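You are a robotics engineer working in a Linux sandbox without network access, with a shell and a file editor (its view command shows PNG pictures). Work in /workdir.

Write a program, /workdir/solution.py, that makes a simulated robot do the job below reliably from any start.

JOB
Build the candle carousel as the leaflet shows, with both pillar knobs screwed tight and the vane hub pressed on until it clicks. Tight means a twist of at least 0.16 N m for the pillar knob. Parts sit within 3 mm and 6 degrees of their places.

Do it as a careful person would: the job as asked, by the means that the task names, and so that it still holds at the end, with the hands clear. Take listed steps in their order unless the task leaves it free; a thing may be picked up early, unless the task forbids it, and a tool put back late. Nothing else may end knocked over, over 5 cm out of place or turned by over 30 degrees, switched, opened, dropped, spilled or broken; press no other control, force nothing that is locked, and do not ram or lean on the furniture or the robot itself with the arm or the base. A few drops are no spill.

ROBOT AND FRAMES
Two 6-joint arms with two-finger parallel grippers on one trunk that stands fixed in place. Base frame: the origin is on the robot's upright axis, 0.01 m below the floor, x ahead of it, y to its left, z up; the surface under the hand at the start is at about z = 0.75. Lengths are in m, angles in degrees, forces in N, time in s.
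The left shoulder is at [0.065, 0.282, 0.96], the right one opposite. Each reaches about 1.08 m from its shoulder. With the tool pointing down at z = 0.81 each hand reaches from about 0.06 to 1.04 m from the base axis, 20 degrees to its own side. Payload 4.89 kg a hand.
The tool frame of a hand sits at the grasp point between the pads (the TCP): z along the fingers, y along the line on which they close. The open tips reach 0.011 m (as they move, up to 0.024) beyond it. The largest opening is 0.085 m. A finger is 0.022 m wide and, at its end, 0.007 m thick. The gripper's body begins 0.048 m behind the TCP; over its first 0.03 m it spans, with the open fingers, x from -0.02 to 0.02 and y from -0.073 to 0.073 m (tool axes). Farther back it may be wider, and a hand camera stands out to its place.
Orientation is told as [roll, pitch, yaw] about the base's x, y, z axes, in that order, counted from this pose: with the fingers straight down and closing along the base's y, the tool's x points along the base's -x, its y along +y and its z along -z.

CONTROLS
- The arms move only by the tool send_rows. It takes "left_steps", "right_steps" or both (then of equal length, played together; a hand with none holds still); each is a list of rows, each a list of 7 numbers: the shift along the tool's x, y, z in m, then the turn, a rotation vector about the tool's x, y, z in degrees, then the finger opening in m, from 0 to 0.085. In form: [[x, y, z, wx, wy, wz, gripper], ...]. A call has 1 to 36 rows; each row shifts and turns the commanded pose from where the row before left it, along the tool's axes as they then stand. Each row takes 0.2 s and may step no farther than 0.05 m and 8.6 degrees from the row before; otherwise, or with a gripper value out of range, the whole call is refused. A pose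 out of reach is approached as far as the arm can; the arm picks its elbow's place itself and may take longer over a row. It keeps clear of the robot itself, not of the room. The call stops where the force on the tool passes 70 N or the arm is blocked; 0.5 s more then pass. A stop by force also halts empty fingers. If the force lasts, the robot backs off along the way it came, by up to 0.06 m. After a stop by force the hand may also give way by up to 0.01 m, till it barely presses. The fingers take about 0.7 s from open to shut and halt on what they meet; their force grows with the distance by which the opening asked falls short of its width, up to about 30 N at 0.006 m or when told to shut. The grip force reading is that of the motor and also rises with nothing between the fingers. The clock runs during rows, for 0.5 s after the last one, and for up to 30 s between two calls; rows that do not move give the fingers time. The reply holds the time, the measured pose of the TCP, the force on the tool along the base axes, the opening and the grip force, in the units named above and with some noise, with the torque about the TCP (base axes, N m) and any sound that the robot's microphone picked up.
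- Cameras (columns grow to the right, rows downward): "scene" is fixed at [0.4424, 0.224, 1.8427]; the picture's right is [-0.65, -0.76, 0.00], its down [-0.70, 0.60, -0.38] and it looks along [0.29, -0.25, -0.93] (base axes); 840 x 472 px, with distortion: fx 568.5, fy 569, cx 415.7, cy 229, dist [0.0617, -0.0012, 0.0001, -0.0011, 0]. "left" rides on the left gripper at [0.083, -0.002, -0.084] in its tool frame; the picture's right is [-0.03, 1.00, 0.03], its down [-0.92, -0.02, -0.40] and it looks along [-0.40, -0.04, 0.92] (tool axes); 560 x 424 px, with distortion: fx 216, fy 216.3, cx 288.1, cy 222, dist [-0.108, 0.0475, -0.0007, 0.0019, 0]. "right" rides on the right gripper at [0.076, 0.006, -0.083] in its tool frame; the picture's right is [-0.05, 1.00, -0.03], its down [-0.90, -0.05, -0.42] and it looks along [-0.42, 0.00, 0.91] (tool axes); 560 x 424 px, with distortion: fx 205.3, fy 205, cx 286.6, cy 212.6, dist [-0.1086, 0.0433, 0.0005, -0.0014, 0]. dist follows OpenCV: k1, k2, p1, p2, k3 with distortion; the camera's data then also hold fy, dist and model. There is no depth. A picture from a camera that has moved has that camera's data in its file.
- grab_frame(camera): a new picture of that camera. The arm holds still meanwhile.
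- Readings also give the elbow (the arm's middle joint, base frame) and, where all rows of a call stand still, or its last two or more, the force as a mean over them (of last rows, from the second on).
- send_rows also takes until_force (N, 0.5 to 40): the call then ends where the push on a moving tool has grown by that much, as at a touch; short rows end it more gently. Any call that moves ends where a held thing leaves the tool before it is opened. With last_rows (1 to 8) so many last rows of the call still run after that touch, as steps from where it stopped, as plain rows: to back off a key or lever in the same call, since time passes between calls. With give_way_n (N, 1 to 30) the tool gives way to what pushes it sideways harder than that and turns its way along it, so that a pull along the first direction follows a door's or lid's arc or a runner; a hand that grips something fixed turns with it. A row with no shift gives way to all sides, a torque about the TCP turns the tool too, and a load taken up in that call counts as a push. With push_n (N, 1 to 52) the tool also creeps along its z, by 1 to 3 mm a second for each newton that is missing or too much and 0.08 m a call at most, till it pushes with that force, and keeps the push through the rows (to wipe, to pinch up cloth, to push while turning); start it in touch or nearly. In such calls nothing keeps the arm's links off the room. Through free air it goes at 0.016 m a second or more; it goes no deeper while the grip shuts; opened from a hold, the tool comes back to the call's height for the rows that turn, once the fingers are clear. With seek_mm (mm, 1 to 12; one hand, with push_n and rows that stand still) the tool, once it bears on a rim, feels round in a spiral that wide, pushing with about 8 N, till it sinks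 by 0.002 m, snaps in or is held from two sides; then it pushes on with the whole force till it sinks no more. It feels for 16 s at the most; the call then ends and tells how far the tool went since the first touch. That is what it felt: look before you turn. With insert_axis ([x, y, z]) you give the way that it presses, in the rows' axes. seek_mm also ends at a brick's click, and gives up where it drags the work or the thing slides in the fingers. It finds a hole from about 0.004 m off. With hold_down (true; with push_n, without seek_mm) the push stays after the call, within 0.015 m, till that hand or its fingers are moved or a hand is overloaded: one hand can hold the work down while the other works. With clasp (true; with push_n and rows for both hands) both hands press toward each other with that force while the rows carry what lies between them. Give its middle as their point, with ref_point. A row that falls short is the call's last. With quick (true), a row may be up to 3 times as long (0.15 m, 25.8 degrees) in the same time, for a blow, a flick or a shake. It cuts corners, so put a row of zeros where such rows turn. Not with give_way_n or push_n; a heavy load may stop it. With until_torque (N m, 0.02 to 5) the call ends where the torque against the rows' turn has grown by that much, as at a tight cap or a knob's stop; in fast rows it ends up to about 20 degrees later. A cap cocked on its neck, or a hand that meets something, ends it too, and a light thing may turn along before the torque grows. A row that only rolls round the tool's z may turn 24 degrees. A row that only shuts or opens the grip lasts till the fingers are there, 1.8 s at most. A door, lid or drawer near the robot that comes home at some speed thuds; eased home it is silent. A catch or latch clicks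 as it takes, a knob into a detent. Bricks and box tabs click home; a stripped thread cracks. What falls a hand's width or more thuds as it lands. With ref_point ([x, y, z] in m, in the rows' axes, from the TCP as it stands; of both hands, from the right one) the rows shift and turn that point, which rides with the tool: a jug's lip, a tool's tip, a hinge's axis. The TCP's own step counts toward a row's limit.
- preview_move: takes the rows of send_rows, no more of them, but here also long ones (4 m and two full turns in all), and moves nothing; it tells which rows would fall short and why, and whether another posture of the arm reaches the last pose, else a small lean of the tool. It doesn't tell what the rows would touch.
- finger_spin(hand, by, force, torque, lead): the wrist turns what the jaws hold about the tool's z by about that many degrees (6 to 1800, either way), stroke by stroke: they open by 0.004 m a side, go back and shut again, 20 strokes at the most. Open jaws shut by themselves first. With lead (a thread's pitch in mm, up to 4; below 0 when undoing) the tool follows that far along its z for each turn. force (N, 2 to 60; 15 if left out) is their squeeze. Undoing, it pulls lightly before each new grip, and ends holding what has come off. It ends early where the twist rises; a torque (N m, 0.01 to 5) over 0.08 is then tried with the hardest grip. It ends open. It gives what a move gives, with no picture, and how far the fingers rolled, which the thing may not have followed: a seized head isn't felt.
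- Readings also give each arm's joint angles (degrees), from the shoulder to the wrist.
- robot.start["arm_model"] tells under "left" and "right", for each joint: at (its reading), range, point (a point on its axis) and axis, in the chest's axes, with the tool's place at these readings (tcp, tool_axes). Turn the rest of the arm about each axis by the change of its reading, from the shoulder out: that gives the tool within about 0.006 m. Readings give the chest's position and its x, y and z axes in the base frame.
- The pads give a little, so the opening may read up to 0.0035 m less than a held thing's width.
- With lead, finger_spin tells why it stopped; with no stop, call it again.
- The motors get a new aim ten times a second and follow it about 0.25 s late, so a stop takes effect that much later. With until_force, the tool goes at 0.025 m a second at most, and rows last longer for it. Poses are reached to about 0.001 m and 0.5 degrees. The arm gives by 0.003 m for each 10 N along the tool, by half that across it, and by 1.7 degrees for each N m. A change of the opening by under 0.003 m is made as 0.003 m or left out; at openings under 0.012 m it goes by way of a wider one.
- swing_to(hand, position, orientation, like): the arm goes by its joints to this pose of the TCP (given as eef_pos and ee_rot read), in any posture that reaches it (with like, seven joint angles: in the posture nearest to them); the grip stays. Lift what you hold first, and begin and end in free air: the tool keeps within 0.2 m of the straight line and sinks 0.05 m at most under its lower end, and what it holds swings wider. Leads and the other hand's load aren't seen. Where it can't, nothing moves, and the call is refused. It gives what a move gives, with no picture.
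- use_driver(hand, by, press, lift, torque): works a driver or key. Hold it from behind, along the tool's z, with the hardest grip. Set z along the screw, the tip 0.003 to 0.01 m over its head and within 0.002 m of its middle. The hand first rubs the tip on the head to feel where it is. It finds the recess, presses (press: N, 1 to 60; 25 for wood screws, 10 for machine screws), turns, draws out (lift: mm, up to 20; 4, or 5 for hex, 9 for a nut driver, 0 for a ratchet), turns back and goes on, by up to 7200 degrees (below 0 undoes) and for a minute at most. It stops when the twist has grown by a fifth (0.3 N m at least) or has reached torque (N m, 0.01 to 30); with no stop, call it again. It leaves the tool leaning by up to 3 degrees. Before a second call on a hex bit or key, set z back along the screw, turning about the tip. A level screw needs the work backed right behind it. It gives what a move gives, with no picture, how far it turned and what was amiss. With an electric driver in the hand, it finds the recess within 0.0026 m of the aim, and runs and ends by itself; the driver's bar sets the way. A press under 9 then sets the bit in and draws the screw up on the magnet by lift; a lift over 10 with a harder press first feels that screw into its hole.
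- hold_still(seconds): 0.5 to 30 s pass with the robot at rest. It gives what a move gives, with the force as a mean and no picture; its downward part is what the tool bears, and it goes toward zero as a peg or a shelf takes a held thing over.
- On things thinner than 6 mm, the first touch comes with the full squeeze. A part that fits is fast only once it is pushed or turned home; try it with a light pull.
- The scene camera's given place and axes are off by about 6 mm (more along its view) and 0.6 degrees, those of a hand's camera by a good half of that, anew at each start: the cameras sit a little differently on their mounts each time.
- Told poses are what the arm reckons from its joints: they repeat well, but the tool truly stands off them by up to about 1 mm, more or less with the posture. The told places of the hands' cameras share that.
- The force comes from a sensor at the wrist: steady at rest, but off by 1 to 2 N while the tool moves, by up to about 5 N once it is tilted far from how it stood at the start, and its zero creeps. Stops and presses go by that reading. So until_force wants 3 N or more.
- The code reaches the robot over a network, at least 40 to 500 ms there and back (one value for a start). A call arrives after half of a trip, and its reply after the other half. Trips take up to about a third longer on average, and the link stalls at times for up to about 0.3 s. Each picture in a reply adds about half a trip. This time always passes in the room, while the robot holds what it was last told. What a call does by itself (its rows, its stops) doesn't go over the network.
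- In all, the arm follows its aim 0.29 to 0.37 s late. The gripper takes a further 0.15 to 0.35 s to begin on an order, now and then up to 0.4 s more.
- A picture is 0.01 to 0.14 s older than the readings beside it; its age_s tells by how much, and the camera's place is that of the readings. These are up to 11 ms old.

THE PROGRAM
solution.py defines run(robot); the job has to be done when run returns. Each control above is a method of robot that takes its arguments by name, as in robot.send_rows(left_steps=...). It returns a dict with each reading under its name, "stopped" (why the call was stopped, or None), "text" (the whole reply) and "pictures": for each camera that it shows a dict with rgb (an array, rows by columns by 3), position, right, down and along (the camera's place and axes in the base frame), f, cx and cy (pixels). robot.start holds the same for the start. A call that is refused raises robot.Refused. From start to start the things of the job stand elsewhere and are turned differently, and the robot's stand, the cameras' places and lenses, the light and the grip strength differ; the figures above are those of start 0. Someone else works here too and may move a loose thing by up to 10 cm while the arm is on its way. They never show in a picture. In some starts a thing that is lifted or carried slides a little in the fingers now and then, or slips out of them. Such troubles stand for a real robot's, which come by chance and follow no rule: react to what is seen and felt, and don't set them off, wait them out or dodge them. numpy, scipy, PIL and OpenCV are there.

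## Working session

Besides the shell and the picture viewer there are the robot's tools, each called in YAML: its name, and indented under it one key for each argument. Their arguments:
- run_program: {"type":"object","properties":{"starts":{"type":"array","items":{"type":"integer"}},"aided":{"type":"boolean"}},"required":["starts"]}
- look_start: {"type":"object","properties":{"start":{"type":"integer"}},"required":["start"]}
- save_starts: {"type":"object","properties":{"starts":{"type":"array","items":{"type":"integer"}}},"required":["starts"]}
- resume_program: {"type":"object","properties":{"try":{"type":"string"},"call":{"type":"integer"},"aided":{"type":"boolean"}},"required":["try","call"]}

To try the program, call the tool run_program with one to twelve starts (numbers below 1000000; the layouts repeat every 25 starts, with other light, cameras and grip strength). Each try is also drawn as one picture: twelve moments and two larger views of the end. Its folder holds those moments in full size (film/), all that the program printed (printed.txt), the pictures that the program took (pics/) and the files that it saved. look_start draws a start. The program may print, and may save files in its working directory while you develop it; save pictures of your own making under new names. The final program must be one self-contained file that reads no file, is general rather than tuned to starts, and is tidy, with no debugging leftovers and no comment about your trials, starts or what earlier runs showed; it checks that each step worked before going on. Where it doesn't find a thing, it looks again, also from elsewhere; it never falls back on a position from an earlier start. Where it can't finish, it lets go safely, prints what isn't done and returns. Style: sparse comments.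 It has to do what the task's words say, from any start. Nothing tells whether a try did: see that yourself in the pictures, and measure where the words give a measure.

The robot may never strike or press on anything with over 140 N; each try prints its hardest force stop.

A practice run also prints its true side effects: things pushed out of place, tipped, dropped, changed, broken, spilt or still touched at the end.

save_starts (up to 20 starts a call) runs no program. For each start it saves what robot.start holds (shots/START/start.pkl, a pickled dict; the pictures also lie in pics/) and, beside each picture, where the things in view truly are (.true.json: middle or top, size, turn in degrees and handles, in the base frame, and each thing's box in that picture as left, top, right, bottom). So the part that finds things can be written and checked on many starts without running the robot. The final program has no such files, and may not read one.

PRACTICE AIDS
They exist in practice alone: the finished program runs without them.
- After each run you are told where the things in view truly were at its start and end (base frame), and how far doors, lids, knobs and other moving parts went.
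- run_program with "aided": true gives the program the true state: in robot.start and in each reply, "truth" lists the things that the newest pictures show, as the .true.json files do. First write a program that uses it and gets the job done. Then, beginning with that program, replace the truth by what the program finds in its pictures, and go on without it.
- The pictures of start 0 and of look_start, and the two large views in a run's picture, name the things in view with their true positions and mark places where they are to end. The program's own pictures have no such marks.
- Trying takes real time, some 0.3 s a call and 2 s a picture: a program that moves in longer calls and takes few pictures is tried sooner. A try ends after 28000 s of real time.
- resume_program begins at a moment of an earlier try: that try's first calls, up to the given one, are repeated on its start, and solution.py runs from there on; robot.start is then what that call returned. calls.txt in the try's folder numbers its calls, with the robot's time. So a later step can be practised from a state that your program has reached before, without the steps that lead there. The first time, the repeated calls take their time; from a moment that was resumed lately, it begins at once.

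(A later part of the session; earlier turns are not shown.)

```bash
cd /workdir && cat src/09_build.py
```

```text
# ---------------------------------------------------------------- building

Seats = collections.namedtuple("Seats", "bearer poses entry")
SEATS = {
    "tealight": Seats("base", [frame(cup * MM) for cup in CUPS], 6.5 * MM),
    "turntable": Seats("base", [frame(Z * 22 * MM)], 18 * MM),
    "tree": Seats("turntable", [frame(peg * MM) for peg in PEGS], 10.5 * MM),
    "snowman": Seats("turntable", [frame(peg * MM) for peg in PEGS], 10.5 * MM),
    "pillar": Seats("base", [frame((rod + Z * 22) * MM) for rod in RODS], 134 * MM),
    "crossbar": Seats("base", [frame(Z * 134 * MM)], 46 * MM),
    "knob": Seats("base", [frame((rod + Z * 151.8) * MM) for rod in RODS], 4.5 * MM),
    "hub": Seats("base", [frame(Z * 166 * MM)], 14 * MM),
    "vane": Seats("hub", [frame(polar(20, a, 14.7) * MM, Z * a) for a in np.arange(6) * 60 * DEG], 11.5 * MM),
}
GUIDES = {"crossbar": ["turntable"], "knob": ["crossbar"], "hub": ["crossbar", "turntable"],
          "tree": ["turntable"], "snowman": ["turntable"], "vane": ["hub"]}
PLUGS, FASTENED = ("tealight", "turntable", "vane"), ("knob", "hub")
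SLACK = {"tealight": 3.3 * MM, "knob": 2.0 * MM, "hub": 4.5 * MM}
PLAY = {"base": freedom(3, 0, 0, 2), "turntable": freedom(0, 0, 2.5, 8), "crossbar": freedom(0.3, 0, 0, 0.2),
        "hub": freedom(0.7, 0.3, 0.5, 8)}
SLIDES = {"knob": (0.7, 0.4, 3, 0.3, 0.7, 0.3), "tealight": (0.5, 0.4, 3, 0.5, 2, 0.5),
          "vane": (2, 0.4, 3, 0.4, 5, 0.8)}
IN_FINGERS = {kind: np.repeat([MM, DEG], 3) * SLIDES.get(kind, (1, 0.4, 3, 0.5, 3, 0.5)) for kind in SEATS}
FAR_SLIDE = np.repeat([MM, DEG], 3) * (3, 0.4, 3, 3, 6, 0.5)
Rotor = collections.namedtuple("Rotor", "period grip_height grip_width")
ROTORS = {"turntable": Rotor(120, 138 * MM, 5.6 * MM), "hub": Rotor(60, 29.5 * MM, 14 * MM)}
SPINDLE_TIP = Z * 158 * MM
KNOB_TORQUE, KNOB_LEAD, KNOB_TRAVEL = 0.21, 1.25, 7.5 * MM


class Builder(Worker):
    """Follows the leaflet."""

    def mounted(self, kind):
        return [t for t in self.scene.all(kind) if isinstance(t.parent, Thing)]

    def to_do(self):
        return [kind for kind in LEAFLET if len(self.mounted(kind)) < KIT[kind]]

    def build(self):
        self.survey()
        tries, inspected = collections.Counter(), False
        while self.to_do() or not inspected:
            step = (self.to_do() or ["inspection"])[0]
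            tries[step] += 1
            if tries[step] > 24 + 8 * KIT.get(step, 0):
                raise Unfinished(f"too many tries at the {step}")
            try:
                self.find_lost()
                if not self.to_do():
                    inspected = self.inspect()
                elif self.base_is_handy(spare=-6 * MM * bool(self.mounted("tealight"))) or self.mounted("turntable"):
                    self.advance(step)
                else:
                    self.shift_base()
            except Trouble as trouble:
                print(f"Trying again: {trouble}.")

    def withdraw(self):
        """Puts down whatever is in hand and takes both arms clear."""
        failures = Trouble, Unfinished, self.robot.Refused
        if arm := self.holder():
            with contextlib.suppress(*failures):
                self.stage(arm.held)
        if arm := self.holder():
            with contextlib.suppress(*failures):
                arm.shift(Z * (self.scene.height - arm.held.place[2]), 4 * MM, until_force=3)
                self.release(arm)
        for arm in self.arms * 2:
            with contextlib.suppress(*failures):
                self.travel(arm, arm.rest)

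    def inspect(self):
        views = self.peer(self.the("hub").place, [], 2)
        self.locate(views, self.guides("vane"))
        for vane in self.mounted("vane"):
            self.check(vane, views)
        return True

    def base_is_handy(self, pose=None, spare=0.0):
        """Whether the main arm reaches the knobs and the hub with its fingers straight down."""
        pose = self.the("base").pose if pose is None else pose
        places = apply(pose, np.array([RODS[0] + Z * 205, RODS[1] + Z * 205, Z * 250]) * MM)
        outward = unit((pose[:3, 3] - self.main.root) * (1, 1, 0))
        return all(self.main.joints(tool_pose(place + outward * (spare + 0.008), heading(outward))) is not None
                   for place in places)

    def shift_base(self):
        """One step toward a base within reach: clears a part out of its way, or else carries it."""
        if arm := self.holder():
            return self.stage(arm.held)
        base = self.the("base")
        space = self.space(base, *self.mounted("tealight"))
        for place, blockers in self.sites(base):
            goals = [pose for spin in sorted(spins(180, 15), key=lambda spin: -spin[0, 0])
                     if self.base_is_handy(pose := shifted(base.pose @ spin, place - base.place), 0.012)]
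            move = goals and space.move(self.arms, base, base.pose, base.sunk, goals[:1], base.sunk, True)
            if move and blockers:
                self.reserved = np.vstack([base.shape.cloud + spot for spot in np.linspace(base.place, place, 4)])
                return self.stage(blockers[0])
            if move:
                self.pick(move)
                return self.set_down(move.arm, move.goal)
        raise Unfinished("the base can't be brought within reach")

    def sites(self, base):
        """Places for the base, the best first, each with the parts that lie in the way to it."""
        floor = Floor(self.table, np.zeros((0, 3)))
        spots = floor.spots[floor.room(ring(0.085, 0)) > 0]
        reach = {arm: norm(spots - arm.root[:2], axis=1) for arm in self.arms}
        ways = spots - base.place[:2]
        costs = 10 * norm(ways, axis=1) + 99 * (reach[self.main] > 0.86) + (reach[self.other(self.main)] > 0.86)
        blocked = {}
        for thing in self.scene.things:
            if thing is not base:
                points = apply(thing.pose, thing.shape.cloud)[:, :2] - base.place[:2]
                points = points[thin(points, 8 * MM)]
                shares = np.clip(ways @ points.T / ((ways * ways).sum(1)[:, None] + 1e-9), 0, 1)
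                distance = norm(points - shares[..., None] * ways[:, None], axis=2).min(1)
                blocked[thing] = distance < min(0.115, norm(points, axis=1).min() - MM)
                small = thing.kind in SEATS and thing.kind not in TALL
                costs += blocked[thing] * (0.7 if small else 99)
                costs += 0.7 * (thing.kind in SEATS) * ramp(cdist(ways, points).min(1), 0.15, 0.115) * ~blocked[thing]
        for k in np.argsort(costs)[:(costs < 99).sum()]:
            yield np.array([*spots[k], self.scene.height]), [t for t in blocked if blocked[t][k]]

    def free_seats(self, kind):
        bearer = self.the(SEATS[kind].bearer)
        taken = [t.local[:3, 3] for t in self.scene.things if t.parent is bearer]
        return [bearer.pose @ seat for seat in SEATS[kind].poses
                if all(norm(seat[:3, 3] - place) > 10 * MM for place in taken)]

    def strays(self):
        """The loose parts that lie on the carousel."""
        return [t for t in self.scene.things if t.kind in SEATS and not t.parent
                and norm((t.middle - self.the("base").place)[:2]) < 0.11]

    def seat_under(self, thing):
        poses = [seat @ spin for seat in self.free_seats(thing.kind) for spin in symmetries(thing.kind)
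                 if norm((seat[:3, 3] - thing.place)[:2]) < 8 * MM]
        return min(poses, key=lambda pose: gap(pose, thing.pose)[1], default=None)

    def mounting(self, thing, start, limit=math.inf):
        seats, rise = self.free_seats(thing.kind), SEATS[thing.kind].entry + HOVER
        return self.space(thing).move(self.arms, thing, start, thing.sunk, seats, rise, True, limit)

    def advance(self, kind):
        """One step toward the next part of this kind: picks one up, or sets the one in hand in place."""
        if arm := self.holder():
            wanted = arm.held.kind == kind
            if wanted and arm.grasp.final and arm.misses < 2:
                if put := self.delivery(arm, self.free_seats(kind), SEATS[kind].entry + HOVER):
                    return self.mount(arm, put[1])
            return self.stage(arm.held, onward=wanted)
        for thing in self.strays():
            if (seat := self.seat_under(thing)) is not None:
                thing.sunk = max(thing.sunk, SEATS[thing.kind].entry + 12 * MM)
                if thing.kind == kind and kind not in FASTENED and not thing.rejected:
                    return self.take_over(thing, seat, self.peer(thing.middle, [], 2))
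        loose = self.strays()[:1] or [t for t in self.scene.all(kind) if not t.parent]
        if loose[0].kind != kind:
            return self.stage(loose[0])
        loose.sort(key=lambda t: self.space(t).covers(t) + norm(t.place - self.the("base").place))
        best = None
        for thing in [t for t in loose if t.fumbles < 2]:
            best = self.turning(thing, thing.pose, best[0] - 1 if best else math.inf) or best
            if best and best[0] < 4.5:
                break
        if best and best[1]:
            return self.turn_rotor(self.the(SEATS[kind].bearer), best[1])
        if best:
            return self.pick(best[2])
        return self.stage(next((t for t in loose if self.space(t).grip(self.arms, t)), loose[0]), onward=True)

    def delivery(self, arm, goals, rise):
        """(cost, goal) for the thing in hand. If it has slid, it may have to be let go a little above."""
        space, thing = self.space(arm.held), arm.held
        for short in (0, 2.5 * MM, 6 * MM)[:2 + (rise == HOVER)]:
            poses = [shifted(goal, Z * short) for goal in goals]
            if put := space.easiest(arm, thing.kind, arm.grasp, inverse(thing.local), poses, rise - short):
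                return put[0], shifted(put[1], -Z * short)
        return None

    def turning(self, thing, start, limit=math.inf):
        """(cost, angle, move): the best way to mount a thing, after turning the rotor by that angle."""
        bearer, best = self.the(SEATS[thing.kind].bearer), None
        before = bearer.local
        for angle in sorted(range(-180, 180, 20), key=abs) if bearer.kind in ROTORS else [0]:
            bearer.local = before @ frame(turn=Z * angle * DEG)
            effort = bool(angle) + abs(angle) / 600
            if move := self.mounting(thing, start, limit - effort):
                limit = move.cost + effort
                best = limit, angle * DEG, move
        bearer.local = before
        return best

    def stage(self, thing, onward=False, depth=0):
        """Picks a thing up, or lays it down, on its way to a better spot on the table."""
        arm, space, options = self.holder(), self.space(thing), []
        if thing.kind in TOPS:
            return self.set_down(arm, frame((*thing.place[:2], self.scene.height), Z * heading(thing.pose[:3, 0])))
        if not arm and not space.grip(self.arms, thing):
            return self.make_room(thing, depth)
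        for rank, spot in self.spots(thing, space):
            limit = min([70] + [cost for cost, _ in options]) - 6 * rank
            if arm:
                move = self.delivery(arm, [spot], HOVER)
            else:
                above = [shifted(spot, Z * 5 * MM)]
                move = space.move(self.arms, thing, thing.pose, thing.sunk, above, HOVER, False, limit)
            if move:
                then = onward and self.turning(thing, spot, min(20, limit - move[0]))
                options.append((move[0] + (then[0] if then else onward * random.uniform(20, 22)) + 6 * rank, move))
        if not options:
            raise Unfinished(f"there is no way to lay the {thing.kind} down")
        move = cheapest(options)[1]
        return self.set_down(arm, move[1]) if arm else self.pick(move)

    def make_room(self, thing, depth):
        blockers, move = self.blockers(thing)
        parts = [t for t in blockers if t.kind != "rack"]
        if parts and depth < 2:
            balls = move.arm.body(thing.pose @ move.take)
            self.reserved = np.vstack([ring(ball[3] * share, 0, ball[:3]) for ball in balls[20:] for share in (0.5, 1)])
            return self.stage(parts[0], depth=depth + 1)
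        if not any(self.shift_rack(rack, thing, set(blockers) - {rack}) for rack in blockers if rack not in parts):
            raise Unfinished(f"there is no room to grip the {thing.kind}")
        return None

    def turn_rotor(self, rotor, angle):
        before, (_, height, width) = rotor.local, ROTORS[rotor.kind]
        place = apply(rotor.pose, Z * (height + tip_reach(width)))
        arm = self.main
        pose = tool_pose(place, heading(place - arm.root) - angle / 2)
        then = [turned(pose, Z * angle * k / 4, place) for k in range(5)]
        self.travel(arm, shifted(pose, Z * 0.03), then, width + 0.024)
        self.locate([self.look(arm)], [self.the("base"), rotor])
        place = apply(rotor.pose, Z * (height + tip_reach(width)))
        arm.move(shifted(pose, place - pose[:3, 3]), until_force=6)
        arm.set_grip(0)
        arm.move(turned(arm.aim, Z * angle, place))
        rotor.local = before @ frame(turn=Z * angle)
        arm.set_grip(width + 0.024)
        arm.shift(Z * 0.03)
        self.locate([self.look(arm)], [self.the("base"), rotor])

    def watch(self, arm, point, then):
        """Sets the other hand's camera where it sees the held thing meet its seat from the side."""
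        watcher, thing, space = self.other(arm), arm.held, self.space()
        balls = np.vstack([arm.body(pose) for pose in [arm.aim, *then]])
        low = shifted(arm.pose, -Z * 0.012)
        solids = [(t.shape, low @ t.local if t is thing else t.pose) for t in self.scene.things]
        solids.append((arm.hand(arm.opening).shape, low))
        chosen = np.argsort(norm(thing.shape.skin[:200], axis=1))[:90]
        skin = apply(low @ thing.local, thing.shape.skin[chosen] + 2 * MM * thing.shape.normals[chosen])
        seat = ring(6 * MM, (3 if thing.kind in PLUGS else -4) * MM, point)
        candidates = [(watcher.aim, point - apply(watcher.aim, watcher.lens[:3, 3]))]
        ahead = unit(candidates[0][1]) @ (watcher.aim @ watcher.lens)[:3, :3]
        candidates = candidates * int(ahead[2] > 0.85 and -0.4 < ahead[1] < -0.05)
        candidates += outlooks(watcher, point, (8, 18, 28, 40, 55), (0.17, 0.21, 0.26, 0.33))
        queue = sorted((6 * norm(sight) - 2 * min(0.8, abs(unit(sight) @ low[:3, 1])) + watcher.effort(pose), k, False)
                       for k, (pose, sight) in enumerate(candidates))
        while queue:
            cost, k, rated = heapq.heappop(queue)
            pose, sight = candidates[k]
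            if rated:
                if legs := [[]] if pose is watcher.aim else space.route(watcher, pose, 0, arm.body(arm.aim), WIDE):
                    self.drive(watcher, legs, WIDE)
                    return [arm, watcher]
            elif apart(watcher, [pose], balls, 0.03) and space.room(watcher, pose, WIDE) > TRANSIT + 4 * MM:
                seen = [in_sight(point - sight, points, solids, balls[:ARM_BALLS]).mean() for points in (skin, seat)]
                heapq.heappush(queue, (cost + ramp(seen[0], 0.3, 0) + 1.5 * ramp(seen[1], 0.6, 0), k, True))
        return [arm]

    def guides(self, kind):
        return [self.the(name) for name in ["base", *GUIDES.get(kind, [])]]

    def riders(self, rotor):
        return [t for t in self.scene.things if t.parent is rotor and rotor.kind in ROTORS]

    def play(self, part):
        return freedom(0, 0, 0.1, 8) if part.kind == "turntable" and self.mounted("crossbar") else PLAY[part.kind]

    def measure(self, views, guides, thing=None, reaches=COARSE):
        """Fits the guiding parts and the thing over them together, so that the cameras' errors cancel."""
        parts = [(t, t.local, np.eye(4), self.play(t)) for t in guides]
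        if thing and thing.parent in self.arms:
            pad = thing.parent.pads()
            parts.append((thing, pad, inverse(pad) @ thing.local, IN_FINGERS[thing.kind]))
        elif thing:
            parts.append((thing, thing.local, np.eye(4), freedom(1, 1, 3, 3)))
        tolds, sigmas = [view.told for view in views], np.array([part[3] for part in parts])

        def update(x):
            changes = np.zeros(sigmas.shape)
            changes[sigmas > 0] = x[3 * len(views):]
            for view, told, shift in zip(views, tolds, x[:3 * len(views)].reshape(-1, 3)):
                view.told = shifted(told, shift)
            for (part, before, after, _), change in zip(parts, changes):
                part.local = before @ frame(change[:3], change[3:]) @ after

        shown = dict.fromkeys(t for part in parts for t in [part[0], *self.riders(part[0])])
        focus = thing and apply(thing.pose, np.array([Z * 0] + RODS * (thing.kind == "crossbar")) * MM)
        solve(list(itertools.product(shown, views)), update, [0.7 * MM] * 3 * len(views) + [*sigmas[sigmas > 0]],
              self.scene.things, reaches, focus)
        return [agreement(part[0], views, self.scene.things) for part in parts]

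    def locate(self, views, guides, thing=None):
        """Measures the guiding parts, searching farther for any that doesn't fit, and then a held thing."""
        things, befores = self.scene.things, [part.local for part in guides]
        scores = self.measure(views, guides)
        for part, before, score in zip(guides, befores, scores):
            if score < 0.55 and part.kind != "crossbar":
                period = ROTORS[part.kind].period if part.kind in ROTORS else 20
                axes, trials = part.pose, [(-score - 0.06, part.local)]
                for part.local in [before @ spin for spin in spins(period, period / 8)]:
                    fit = refine(part, views, self.play(part), things, axes, reaches=(8, 6, 4, 2))
                    trials.append((-fit, part.local))
                part.local = cheapest(trials)[1]
        for rotor in [part for part in guides if self.riders(part)]:
            trials, fitted = [], rotor.local
            for angle in range(0, 360, ROTORS[rotor.kind].period):
                rotor.local = fitted @ frame(turn=Z * angle * DEG)
                fit = sum(rating(rider, views, things) for rider in self.riders(rotor))
                trials.append((0.25 * bool(angle) - fit, rotor.local))
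            rotor.local = cheapest(trials)[1]
        if thing:
            self.find_in_fingers(views, thing)
        if thing or min(scores) < 0.55:
            scores = self.measure(views, guides, thing, FINE)
        if scores[0] < 0.3 and not guides[0].alarms:
            guides[0].lost = True
            raise Trouble("the base has been moved")

    def find_in_fingers(self, views, thing):
        """Tries the ways in which a held thing may have slid. The farther, the better it has to fit."""
        arm, usual, trials = thing.parent, IN_FINGERS[thing.kind], []
        arm.settle()
        pad = arm.pads()
        origins = inverse(pad) @ thing.local, inverse(arm.hold @ pad)

        def fit(origin, x=0, z=0, turn=0, play=usual, reaches=FINE):
            thing.local = pad @ frame((x * MM, 0, z * MM), Y * turn * DEG) @ origin
            score = refine(thing, views, play, self.scene.things, arm.pose @ pad, reaches=reaches)
            slips = [inverse(pad) @ thing.local @ inverse(other) for other in origins]
            slip = min(norm([*slip[:3, 3], *turn_of(slip)] / usual) + 0.5 * k for k, slip in enumerate(slips))
            if play is usual or score > 0.55 and arm.pinches(thing):
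                trials.append((0.08 * math.log(1 + slip / 2.5) - score, thing.local))

        fit(origins[1])
        fit(origins[0], reaches=COARSE)
        for slide in itertools.product([0], (0, 3, 6), (0, -4, 4)):
            fit(origins[0], *slide)
        for slide in itertools.product((0, -6, 6, -12, 12), (0, 8, 16, 24, -8), (0, -10, 10, -24, 24, -44, 44)):
            if cheapest(trials)[0] > -0.55:
                fit(origins[0], *slide, FAR_SLIDE, COARSE)
        thing.local = cheapest(trials)[1]

    def mount(self, arm, goal):
        thing, kind = arm.held, arm.held.kind
        bearer, entry, guides = self.the(SEATS[kind].bearer), SEATS[kind].entry, self.guides(kind)
        seat, pose = inverse(bearer.pose) @ goal, goal @ inverse(thing.local)
        hover, then = shifted(pose, Z * (entry + HOVER)), [pose, backed(pose)]
        aside = pose[:3, 1] * math.copysign(0.035, pose[:3, 1] @ (arm.root - pose[:3, 3]))
        then += {"crossbar": [shifted(hover, aside)], "knob": [pose @ spin for spin in spins(360, 30)]}.get(kind, [])
        self.shunned.append(pose)
        arm.misses, arm.clicks = arm.misses + 1, 0
        self.travel(arm, hover, then)
        cameras = self.watch(arm, goal[:3, 3] + Z * entry, then)

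        def target():
            return bearer.pose @ seat

        def spindle():
            return shifted(target(), (apply(guides[1].pose, SPINDLE_TIP) - target()[:3, 3]) * (1, 1, 0))

        try:
            self.locate([self.look(camera) for camera in cameras], guides, thing)
            if kind == "crossbar":
                self.engage(cameras, guides, spindle, entry, 30 * MM, aside)
                turntable, entry = guides.pop(), 22.5 * MM
                turntable.local = frame(turntable.local[:3, 3], Z * heading(turntable.local[:3, 0]))
            self.engage(cameras, guides, target, entry)
        except Trouble:
            if arm.held:
                arm.shift(Z * max(0, hover[2, 3] - arm.aim[2, 3]), 0.006)
            raise
        if kind == "hub":
            self.press_home(arm)
        if kind == "knob":
            self.tighten(arm)
        self.release(arm)
        self.take_over(thing, target(), [self.look(camera) for camera in cameras])

    def take_over(self, thing, seat, views):
        """Counts a thing on a seat as part of the carousel, if these views bear that out."""
        thing.pose = seat @ {"vane": DROOP, "knob": frame(-Z * KNOB_TRAVEL)}.get(thing.kind, np.eye(4))
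        thing.attach(self.the(SEATS[thing.kind].bearer))
        if thing.kind == "hub":
            self.locate(views, self.guides("hub") + [thing])
        else:
            self.check(thing, views)
        self.start_afresh()
        for view in views:
            self.audit(view)

    def check(self, thing, views):
        """Sees whether a mounted thing sits in its place, at last from more sides. If not, it is loose again."""
        seat, guides = thing.local, self.guides(thing.kind)
        shift, tilt = {"tealight": (3, 6), "knob": (4.5, 20)}.get(thing.kind, (3, 10))
        for effort in range(3):
            thing.local = seat
            with contextlib.suppress(Trouble):
                views = self.peer(thing.middle, views, 2 * (effort == 2))
            if effort:
                self.locate(views, guides)
            score = self.measure(views, guides, thing)[-1]
            off = inverse(seat) @ thing.local
            if score > (0.3 if effort else 0.5) and norm(off[:3, 3]) < shift * MM and lean(off) < tilt * DEG:
                thing.local = seat @ frame(turn=turn_of(off) * (thing.kind in PLAY))
                return
        thing.attach(None)
        thing.sunk, thing.lost, thing.rejected = SEATS[thing.kind].entry + 12 * MM, score < 0.5, True
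        raise Trouble(f"the {thing.kind} does not sit right")

    def engage(self, cameras, guides, target, entry, end=0.0, aside=0):
        """Lines the held thing up over its seat and lowers it by touch until it is `end` above it."""
        arm = cameras[0]
        thing = arm.held
        slack = SLACK.get(thing.kind, 2.3 * MM)

        def over(height, offset):
            pose = shifted(target(), Z * height + offset) @ inverse(thing.local)
            if arm.joints(pose) is not None and gap(pose, arm.aim)[1] < 10 * DEG:
                arm.move(pose, 4 * MM, until_force=6)
            if np.greater(gap(pose, arm.aim), (3 * MM, 5 * DEG)).any():
                arm.misses -= 0.6
                raise Trouble(f"the {thing.kind} could not be lined up")
            arm.trim(thing.local[:3, 3], [*(target()[:3, 3] + offset)[:2], thing.place[2]])

        def left():
            return thing.place[2] - target()[2, 3] - end

        for attempt in range(4):
            over(entry + 5 * MM, aside)
            self.locate([self.look(camera) for camera in cameras], guides, thing)
            over(entry + 3 * MM, polar(1.2 * MM * (attempt > 1), attempt * math.pi + arm.misses * 1.6))
            arm.shift(-Z * min(left() + 2.5 * MM * (not end), 0.024), 1.5 * MM, until_force=4.5)
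            stalls = int(left() > entry - end - 1.5 * MM)
            while left() > (slack if stalls else 1.2 * MM) and stalls < 3:
                before = left()
                if stalls != 1:
                    far = left() > 0.02
                    arm.shift(-Z * (left() - 0.01 if far else left() + 2.5 * MM), (4 if far else 1.5) * MM,
                              until_force=7, give_way_n=2)
                elif SEATS[thing.kind].bearer == "base" and not end and (attempt or left() < entry - 4 * MM):
                    arm.seek()
                elif left() > entry - end - 1.5 * MM:
                    break
                stalls = stalls + 1 if before - left() < 1.5 * MM else 0
            if left() < slack:
                return
            arm.shift(Z * (entry - end + 5 * MM - left()), 0.006)
        raise Trouble(f"the {thing.kind} does not go in")

    def press_home(self, arm):
        light = arm.force[2]
        for _ in range(18):
            if not arm.clicks and arm.force[2] - light < 52:
                arm.shift(-Z * 2 * MM)
        arm.move(seated := arm.pose)
        if not arm.clicks:
            if arm.shift(Z * 0.03, 2 * MM, until_force=5):
                raise Trouble("the hub did not click")
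            arm.move(seated, 2 * MM)

    def tighten(self, arm):
        knob = arm.held
        for turn in range(7):
            arm.spin(by=1800, force=15, torque=KNOB_TORQUE, lead=KNOB_LEAD)
            if "torque asked" in (arm.stopped or "") and turn:
                return
            if "on nothing" in (arm.stopped or ""):
                break
        self.release(arm)
        knob.lost = True
        raise Trouble("the knob did not come tight")


def run(robot):
    builder = Builder(robot)
    try:
        builder.build()
        print("The carousel is built.")
    except (Trouble, Unfinished, robot.Refused) as reason:
        print(f"Stopped, as {reason}. Not done: {', '.join(builder.to_do()) or 'the last look at the vanes'}.")
    builder.withdraw()
```

```bash
cd /workdir && cat src/05_find.py; cat src/03_parts.py
```

```text
# ----------------------------------------------------------------- finding

def balance(mount, views, height):
    """Learns how this camera shows white and the table."""
    pixels = np.vstack([v.rgb[::4, ::4].reshape(-1, 3) for v in views]).astype(float)
    pixels = pixels[pixels.max(1) < 250]
    mount.white = pixels[pixels.min(1) >= np.percentile(pixels.min(1), 97)].mean(0)
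    spots = block(np.arange(0.68, 0.95, 0.01), np.arange(-0.35, 0.35, 0.01), [height])
    mount.table = np.median(np.vstack([
        sample(v.rgb, v.project(spots)[None])[0, v.unblocked(spots)] for v in views]), 0)


class Chart:
    """The colours that several views agree on, in level layers. Known things count for little."""

    CELL, LAYER = 3 * MM, 5 * MM

    def __init__(self, views, low, high, known=()):
        self.low = np.array(low[:2])
        self.size = np.ceil((np.array(high[:2]) - self.low) / self.CELL / 6).astype(int) * 6
        self.layers, self.maps = {}, []
        for view in views:
            colours = list(cv2.split(view.colours()))
            for thing in known:
                for colour, corners in thing.shape.painted:
                    corners = apply(thing.pose, corners)
                    if colour <= BROWN and (unit(corners - view.eye) @ view.pose[:3, 2]).min() > 0.2:
                        outline = cv2.convexHull(view.project(corners).round().astype(np.int32))
                        cap = cv2.fillConvexPoly(np.ones_like(colours[0]), outline, 0.35)
                        cv2.polylines(cap, [outline], True, 0.35, 2)
                        for like in (WOOD, WHITE) if colour == WHITE else [colour]:
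                            colours[like] = np.minimum(colours[like], cap)
            self.maps.append((view, [c * view.open_field for c in colours] + [view.open_field]))

    def layer(self, z, colour):
        key = round(z / self.LAYER), colour
        if key not in self.layers:
            xs, ys = (a + np.arange(2.5, n, 6) * self.CELL for a, n in zip(self.low, self.size))
            total = np.zeros((2, *self.size), np.float32)
            for view, images in self.maps:
                rows, columns = (np.flatnonzero(abs(a - b) < 0.5) for a, b in zip((xs, ys), view.eye))
                if len(rows) and len(columns):
                    grid = np.dstack(np.meshgrid(xs[rows], ys[columns], key[0] * self.LAYER, indexing="ij"))
                    pixels, weights = (cv2.resize(np.float32(a), None, fx=6, fy=6)
                                       for a in (view.project(grid), norm(grid - view.eye, axis=2) ** -3))
                    window = total[:, 6 * rows[0]:6 * rows[-1] + 6, 6 * columns[0]:6 * columns[-1] + 6]
                    window[0] += sample(images[colour], pixels) * weights
                    window[1] += sample(images[-1], pixels) * weights
            self.layers[key] = total[0] / (total[1] + 6)
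        return self.layers[key]

    def score(self, shape, pose):
        points = apply(pose, shape.skin[:40])
        cells = np.clip((points[:, :2] - self.low) / self.CELL, 0, self.size - 1).round().astype(int)
        return np.mean([self.layer(z, colour)[row, column]
                        for (row, column), z, colour in zip(cells, points[:, 2], shape.colours)])

    def proposals(self, shape, rest, period, count):
        """(score, pose) of the best places and turns for a shape that lies as in the pose `rest`."""
        skin = apply(rest, shape.skin)
        dice = np.random.default_rng(0)
        chosen = shape.lit(rest)
        chosen = chosen[skin[chosen, 2] < skin[:, 2].min() + 0.115]
        skin, colours = skin[chosen], shape.colours[chosen]
        sources = np.arange(1500) % len(skin)
        halo = skin[sources] + unit(dice.normal(size=(1500, 3)) * (1, 1, 0)) * 10 * MM
        back = inverse(rest)
        outside = np.flatnonzero(~shape.hides(apply(back, Z * 50), apply(back, halo - Z * 0.3), 4 * MM))[:40]
        probes = [probe for k, j in enumerate(outside) for probe in (
            (skin[k % len(skin)], colours[k % len(skin)], 1), (halo[j], colours[sources[j]], -1))]
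        anchor = norm(skin - skin.mean(0), axis=1).argmin()
        cells = np.argwhere(self.layer(skin[anchor, 2], colours[anchor]) > 0.25)
        turns = np.linspace(0, period, max(1, round(period * min(shape.radius, 0.1) / (8 * MM))), endpoint=False)
        which = np.tile(np.arange(len(turns)), len(cells))
        rows, columns = np.repeat(cells, len(turns), 0).T
        scores = np.zeros(len(which), np.float32)
        for k, (point, colour, sign) in enumerate(probes):
            step = complex(*(point - skin[anchor])[:2]) * np.exp(1j * turns) / self.CELL
            scores += sign * self.layer(point[2], colour)[
                np.clip(rows + step.real.round().astype(int)[which], 0, self.size[0] - 1),
                np.clip(columns + step.imag.round().astype(int)[which], 0, self.size[1] - 1)]
            if k % 8 == 7 and len(scores) > 9000:
                keep = np.argpartition(-scores, len(scores) // 3)[:len(scores) // 3]
                rows, columns, which, scores = rows[keep], columns[keep], which[keep], scores[keep]
        found = []
        while len(found) < count and len(scores) and scores.max() > 0.1 * len(outside):
            best = scores.argmax()
            place = self.low + np.array([rows[best], columns[best]]) * self.CELL
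            pose = frame((*place, 0), Z * turns[which[best]]) @ shifted(rest, skin[anchor] * (-1, -1, 0))
            found.append((scores[best] / len(outside), pose))
            close = np.hypot(rows - rows[best], columns - columns[best]) * self.CELL < 8 * MM + shape.radius / 4
            scores[close & (abs(wrap(turns - turns[which[best]])) < 30 * DEG)[which]] = 0
        return found


def best_views(thing, views, count):
    """The nearest views that show a thing, from differing sides."""
    points = apply(thing.pose, thing.shape.skin[:16])
    worth = np.array([v.unblocked(points).mean() ** 2 / norm(v.eye - thing.middle) ** 2 for v in views])
    sides = unit(np.array([v.eye - thing.middle for v in views]))
    chosen = []
    while len(chosen) < count and worth.max() > 0:
        chosen.append(worth.argmax())
        worth *= np.minimum(1, norm(sides - sides[chosen[-1]], axis=1) / 0.6)
    return [views[k] for k in chosen]


def sweep(thing, views, changes, others=()):
    """Gives a thing that change of pose, in its own axes, with which its edges agree best."""
    poses, scores = [thing.pose @ change for change in changes], []
    for thing.pose in poses:
        scores.append(agreement(thing, views, others))
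    thing.pose = poses[np.argmax(scores)]


def spins(period, step):
    return [frame(turn=Z * angle * DEG) for angle in np.arange(-period / 2, period / 2, step)]


def slides(reach):
    return [frame(Y * y * MM) for y in range(-reach, reach + 1, 3)]


def likeness(thing, views, others=()):
    """The share of a thing's visible skin that has its colour."""
    shape, pose, scores = thing.shape, thing.pose, []
    chosen = shape.lit(pose)[:120]
    points, normals = apply(pose, shape.skin[chosen]), shape.normals[chosen] @ pose[:3, :3].T
    for view in views:
        seen = (normals * unit(view.eye - points)).sum(1) > 0.3
        seen &= view.unblocked(points, [t for t in others if t is not thing])
        if seen.any():
            scores += list(view.colours(view.project(points))[0, seen, shape.colours[chosen][seen]])
    return sum(scores) / (len(scores) + 1)


def rating(thing, views, others=()):
    return agreement(thing, views, others) * min(1, 0.3 + likeness(thing, views, others))


def resting(kind, roll=0, pitch=0):
    pose = frame(turn=Y * pitch * DEG) @ frame(turn=X * roll * DEG)
    return shifted(pose, -Z * apply(pose, SHAPES[kind].points)[:, 2].min())


def freedom(across=0, up=0, tilt=0, turn=0):
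    return np.array([across * MM, across * MM, up * MM, tilt * DEG, tilt * DEG, turn * DEG])


KIT = {"base": 1, "leaflet": 1, "turntable": 1, "pillar": 2, "rack": 2, "stand": 1, "crossbar": 1,
       "tealight": 4, "hub": 1, "knob": 2, "tree": 2, "snowman": 1, "vane": 6}
PERIOD = {"leaflet": 360, "stand": 180, "rack": 180, "crossbar": 180, "vane": 360}
SWEEPS = {"base": spins(180, 2.5), "turntable": spins(120, 5), "hub": spins(60, 7.5),
          "leaflet": slides(120), "rack": slides(24), "stand": slides(24)}
TOPS = {"base": 22 * MM, "stand": 12 * MM, "rack": 20 * MM}
# The ways to lay a thing down. Each takes more turning over than the one before.
LYING = {"vane": [resting("vane", *way) for way in ((-35.5, 8.5), (-76, -5.5), (-108, -8.5), (167, 0), (130, 0))],
         "turntable": [resting("turntable", 0, 30)]}
FALLEN = {"vane": [(roll, 0) for roll in range(0, 360, 30)], "tree": [(0, 87), (0, 105)],
          "snowman": [(0, 86), (0, 97)], "pillar": [(0, 90)], "turntable": [(0, 30), (0, 108)],
          "hub": [(0, 40), (0, 90), (0, 137)], "knob": [(0, 90), (0, 180)], "tealight": [(0, 40), (0, 90)],
          "crossbar": [(90, 0)]}
DROOP = frame(Z * 0.4 * MM, Y * 3 * DEG)
TALL = "turntable", "pillar"
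SURE = {"vane": 0.62, "leaflet": 0.6}
COARSE, FINE = (8, 6, 4, 3, 2, 2), (3, 2, 2)
TABLE = (0.42, -0.9), (1.25, 0.85)


class Scene:
    """The table's height and the things on it."""

    def __init__(self, height=0.745, things=()):
        self.height, self.things = height, list(things)

    def all(self, kind):
        return [t for t in self.things if t.kind == kind]

    def ground(self, place):
        tops = [TOPS[t.kind] for t in self.things if t.kind in TOPS and t.shape.contains(
            apply(inverse(t.pose), [[*place[:2], self.height + TOPS[t.kind] - 2 * MM]]))[0]]
        return self.height + max(tops, default=0)

    def slots(self):
        return [rack.pose @ frame(slot * MM) for rack in self.all("rack") for slot in SLOTS]

    def buried(self, pose):
        """Whether the peg of a vane in this pose would stick in something solid."""
        tip = apply(pose, -Z * 11 * MM)
        return (tip[2] + 5 * MM < self.ground(tip) < pose[2, 3] + 4 * MM
                and all(gap(pose, slot)[0] > 6 * MM for slot in self.slots()))

    def clashes(self, thing, others):
        points = apply(thing.pose, thing.shape.skin[:100] - 0.5 * MM * thing.shape.normals[:100])
        return any(t.shape.contains(apply(inverse(t.pose), points), 4 * MM * (t.kind == thing.kind)).mean() > 0.25
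                   for t in others if norm(t.middle - thing.middle) < t.shape.radius + thing.shape.radius)

    def guesses(self, kind, chart, count, fallen):
        rests = [resting(kind, *angles) for angles in FALLEN.get(kind, [])] if fallen else [np.eye(4)]
        on_top = kind not in TOPS and kind != "leaflet" and (fallen or kind != "vane")
        found = []
        if kind == "vane" and not fallen:
            rests = LYING[kind][:1]
            for slot, spin in itertools.product(self.slots(), spins(360, 90)):
                pose = slot @ spin @ DROOP
                found.append((chart.score(SHAPES[kind], pose) - 0.1, Thing(kind, pose)))
        for rest, rise in itertools.product(rests, (0, 12 * MM, 21 * MM) if on_top else [0]):
            period = 360 if fallen else PERIOD.get(kind, 0)
            rest = shifted(rest, Z * (self.height + rise))
            for score, pose in chart.proposals(SHAPES[kind], rest, period * DEG, count):
                thing = Thing(kind, pose)
                borne = abs(self.ground(thing.middle) - self.height - rise) < 4 * MM
                if kind == "leaflet" and pose[0, 0] < 0.3:
                    continue
                if borne or not on_top or kind in ("vane", *TALL):
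                    found.append((score, thing))
        return [thing for _, thing in sorted(found, key=lambda f: -f[0])]

    def judge(self, thing, views, fallen):
        """Fits a guess to the pictures and rates it."""
        views = best_views(thing, views, 4)
        tilt = 20 if fallen else 8 * (thing.kind == "vane")
        turn = 8 * (fallen or thing.kind in PERIOD)
        up = 6 if tilt or thing.kind in TALL else 0.3
        if thing.kind in SWEEPS:
            refine(thing, views, freedom(5, up, tilt, turn), self.things, reaches=(8, 5, 3))
            sweep(thing, views[:3], SWEEPS[thing.kind], self.things)
            turn = 8
        refine(thing, views, freedom(5, up, tilt, turn), self.things, reaches=COARSE)
        if thing.kind in TALL and not fallen:
            rise = TOPS["stand"] * (thing.place[2] > self.height + TOPS["stand"] / 2)
            thing.pose = shifted(thing.pose, Z * (self.height + rise - thing.place[2]))
            refine(thing, views, freedom(3, 0, 0, turn), self.things, reaches=(3, 2))
        if thing.kind == "rack":
            sweep(thing, views, spins(360, 180))
        if thing.kind == "vane":
            flips = np.eye(4), frame(Z * 11.8 * MM, X * math.pi)
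            sweep(thing, views, [flip for flip in flips if not self.buried(thing.pose @ flip)], self.things)
        thing.rating = rating(thing, views, self.things)
        return thing.rating

    def search(self, kind, count, views, region=TABLE, hints=(), enough=None):
        """Up to `count` things of a kind that are not yet in the scene. It ends once they are rated well enough."""
        rated, found, sure = {}, [], []
        for fallen in (False, True):
            chart = Chart(views, *region, self.things + sure)
            poses = [*hints] + [guess.pose for guess in found + self.guesses(kind, chart, count + 7, fallen)[:24]]
            poses += [shifted(pose, polar(7 * MM, k * math.pi / 2)) for pose in poses[:count + 2] for k in range(4)]
            for thing in (Thing(kind, pose) for pose in poses):
                if not self.clashes(thing, sure) and self.judge(thing, views, fallen) > 0.7 * SURE.get(kind, 0.48):
                    rated[thing] = 0.05 * fallen - thing.rating
                    found = []
                    for t in sorted(rated, key=rated.get):
                        if len(found) < count and not self.clashes(t, found + self.things):
                            found.append(t)
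                    sure = [t for t in found if t.rating > (enough or SURE.get(kind, 0.48))]
                    if len(sure) == count:
                        return sure
        return found

    def calibrate(self, views, reaches, doubt=0.01):
        """Fits the cameras' mounts, the table's height and the places of the level things together."""
        things = [t for t in self.things if t.kind in ("base", "tealight", "rack", "crossbar", "hub")
                  and lean(t.pose) < DEG]
        mounts = list(dict.fromkeys(v.mount for v in views))
        fixes, poses, height = [m.fix for m in mounts], [t.pose for t in things], self.height

        def update(x):
            self.height = height + x[12]
            for mount, fix, change in zip(mounts, fixes, x[:12].reshape(2, 6)):
                mount.fix = fix @ frame(change[:3], change[3:])
            for thing, pose, (dx, dy, turn) in zip(things, poses, x[13:].reshape(-1, 3)):
                thing.pose = shifted(pose @ frame(turn=Z * turn), (dx, dy, x[12]))

        pairs = [(t, v) for t in things for v in views if norm(v.eye - t.middle) < 0.5]
        solve(pairs, update, [*freedom(4, 6, 0.5, 0.5)] * 2 + [doubt] + [0.005, 0.005, 0.03] * len(things),
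              self.things, reaches)

    def survey(self, views):
        for mount in {v.mount for v in views}:
            balance(mount, [v for v in views if v.mount is mount], self.height)
        chart = Chart(views, *TABLE)
        self.things = []
        for kind in ("tealight", "rack", "crossbar"):
            for thing in self.guesses(kind, chart, KIT[kind], False):
                if not self.clashes(thing, self.things):
                    self.things.append(thing)
        self.calibrate(views, (9, 7, 5, 3, 2))
        self.things = []
        self.complete(views)
        self.calibrate(views, (2, 2))

    def complete(self, views):
        for kind, count in KIT.items():
            if len(self.all(kind)) < count:
                self.things += self.search(kind, count - len(self.all(kind)), views)


WOOD, WHITE, RED, GREEN, BROWN, BLACK, BRASS, STEEL = range(8)
CUPS = [polar(75, (45 + 90 * k) * DEG, 22) for k in range(4)]
RODS = [polar(74, 180 * k * DEG) for k in range(2)]
PEGS = [polar(27, 120 * k * DEG, 29) for k in range(3)]
SLOTS = block([-10], (-72, 0, 72), [20])
BLADE = np.vstack([block([x], (-half, half), (-0.4, 0.4))
                   for x, half in ((34, 7.2), (86.6, 21.1), (91.4, 18.8), (97.7, 4.5))])
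PILLAR_END = [(11.8, 0), (11.8, 7.3), (8.8, 10.6)], [(8.8, 10.6), (10.9, 14), (9, 18)]
SHAPES = {
    "base": Shape(
        [(WOOD, lathe((105, 17), (105, 19.5), (103.2, 22), sides=72)), (BRASS, lathe((9, 22), (9, 40)))]
        + [(BRASS, lathe((3, 22), (3, 154.5), (2, 156), at=rod, sides=12)) for rod in RODS],
        [ring(4, 40)], [(wall, 5.5) for cup in CUPS for wall in (ring(23.1, 0, cup), ring(19.9, 0, cup)[::-1])]),
    "tealight": Shape([(WHITE, lathe((19, 0), (19, 16), sides=36))]),
    "turntable": Shape(
        [(WHITE, lathe((42, 23), (42, 29), sides=48)), (RED, lathe((6.4, 29), (6.9, 80), (6.6, 104))),
         (STEEL, lathe((2.8, 104), (2.8, 152), (1, 158), sides=12)),
         (BRASS, lathe((1.5, 0), (3, 3), (3, 23), sides=12))]
        + [(BRASS, lathe((2.3, 0), (2.3, 8), (1.5, 10.3), at=peg, sides=12)) for peg in PEGS]),
    "tree": Shape(
        [(BROWN, lathe((10.3, 0), (10.3, 17))), (GREEN, lathe((12.4, 17), (6.9, 30.7))),
         (GREEN, lathe((10.4, 30.7), (4.7, 44))), (GREEN, lathe((7.4, 44), (0.5, 60)))]),
    "snowman": Shape(
        [(BROWN, lathe((10.3, 0), (10.3, 17))),
         (WHITE, lathe((9.3, 17), (11.3, 20), (12.1, 25), (10.3, 31), (4.8, 37))),
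         (WHITE, lathe((5, 37), (8.6, 40.5), (9, 45), (6.8, 49.5), (5, 50.2))),
         (BLACK, lathe((8.9, 50.2), (8.9, 51.7))), (BLACK, lathe((5.4, 51.7), (5.4, 60)))]),
    "pillar": Shape(
        [(BROWN, lathe(*[(r, abs(end - z)) for r, z in profile])) for end in (0, 112) for profile in PILLAR_END]
        + [(BROWN, lathe((9, 18), (9.7, 56), (9, 94)))], [ring(4.4, 112, sides=12)]),
    "crossbar": Shape(
        [(WOOD, block((-88.2, 88.2), (-12.2, 12.2), (0, 12)))],
        [ring(3.3, 12, at, 12) for at in RODS + [(0, 0, 0)]]),
    "knob": Shape([(RED, lathe((8.8, 0), (12.6, 5.5), (12.7, 11), (11.5, 16), (8.6, 19.5), (3.5, 22)))]),
    "hub": Shape(
        [(RED, lathe((29.2, 0), (29.2, 14.7), sides=36)), (BRASS, lathe((7, 14.7), (7, 32.7), (3, 39)))],
        [square(3.95, polar(20, 60 * k * DEG, 14.7), 60 * k * DEG) for k in range(6)]),
    "vane": Shape(
        [(WOOD, block((-5.2, 34), (-5.9, 5.9), (0, 11.8))),
         (WOOD, np.vstack([square(half, Z * z) for half, z in ((3.9, 0), (3.9, -9.3), (2.7, -11.3))])),
         (WOOD, apply(frame(Z * 6, X * 30.5 * DEG), BLADE))]),
    "rack": Shape([(WOOD, block((-24, 24), (-100, 100), (0, 20)))], [square(4.1, slot) for slot in SLOTS]),
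    "stand": Shape([(WOOD, block((-44.4, 44.4), (-99.2, 99.2), (0, 11.5)))]),
    "leaflet": Shape([(WHITE, apply(frame(turn=Y * 30 * DEG), block((0, 1), (-210, 210), (1, 297))))],
                     spacing=4 * MM),
}
STAND_PEGS = block([0], (-78, -50, -29, 29, 50, 78), (20, 27, 34)) * MM
SHAPES["stand"].cloud = np.vstack([SHAPES["stand"].cloud, STAND_PEGS])


def tip_reach(opening):
    return math.sqrt(0.0575 ** 2 - (opening / 2 - 0.0057) ** 2) - 0.0337


def hand_boxes(opening, lens):
    """The hand as boxes (pose, half size) in its tool frame; the fingertips come first."""
    tip, half = tip_reach(opening), opening / 2

    def link(a, b, width, thickness):
        a, b = np.array(a, float), np.array(b, float)
        return frame((a + b) / 2, swing(Z, unit(b - a))), np.array([width, thickness, norm(b - a)]) / 2

    boxes = [link((0, s * (half + 0.0037), tip - 0.0375), (0, s * (half + 0.0037), tip), 0.022, 0.0074)
             for s in (1, -1)]
    for s in (1, -1):
        knuckle = (0, s * 0.062, -0.070 - 0.24 * opening)
        boxes += [link((0, s * (half + 0.010), tip - 0.048), (0, s * (half + 0.010), tip - 0.006), 0.017, 0.007),
                  link((0, s * (half + 0.018), tip - 0.060), (0, s * (half + 0.018), tip - 0.039), 0.028, 0.036),
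                  link((0, s * 0.0132, -0.078), (0, s * (half + 0.0085), tip - 0.039), 0.039, 0.014),
                  link(knuckle, (0, s * (half + 0.028), tip - 0.046), 0.028, 0.014)]
    camera = lens @ frame((0, 0, -0.012))
    return boxes + [link((0, 0, -0.110), (0, 0, -0.049), 0.040, 0.086),
                    link((-0.047, 0, -0.126), (-0.047, 0, -0.082), 0.024, 0.038),
                    link((0.036, 0, -0.126), camera[:3, 3], 0.012, 0.024),
                    (camera, np.array([0.015, 0.018, 0.014]))]


class Hand:
    """The hand at one opening."""

    def __init__(self, opening, lens):
        boxes = hand_boxes(opening, lens)
        self.axes = np.hstack([pose[:3, :3] for pose, _ in boxes])
        self.middles = np.hstack([pose[:3, 3] @ pose[:3, :3] for pose, _ in boxes])
        self.halves = np.hstack([half for _, half in boxes])
        self.corners = np.array([apply(pose, block(*zip(-half, half))) for pose, half in boxes])

    def shape(self):
        return Shape([(BLACK, corners / MM) for corners in self.corners[:12]], spacing=1.0)

    def gaps(self, points):
        outside = abs(self.axes.T @ points.T - self.middles[:, None]) - self.halves[:, None]
        return outside.reshape(len(self.corners), 3, len(points)).max(1).min(1, initial=0.025)
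```

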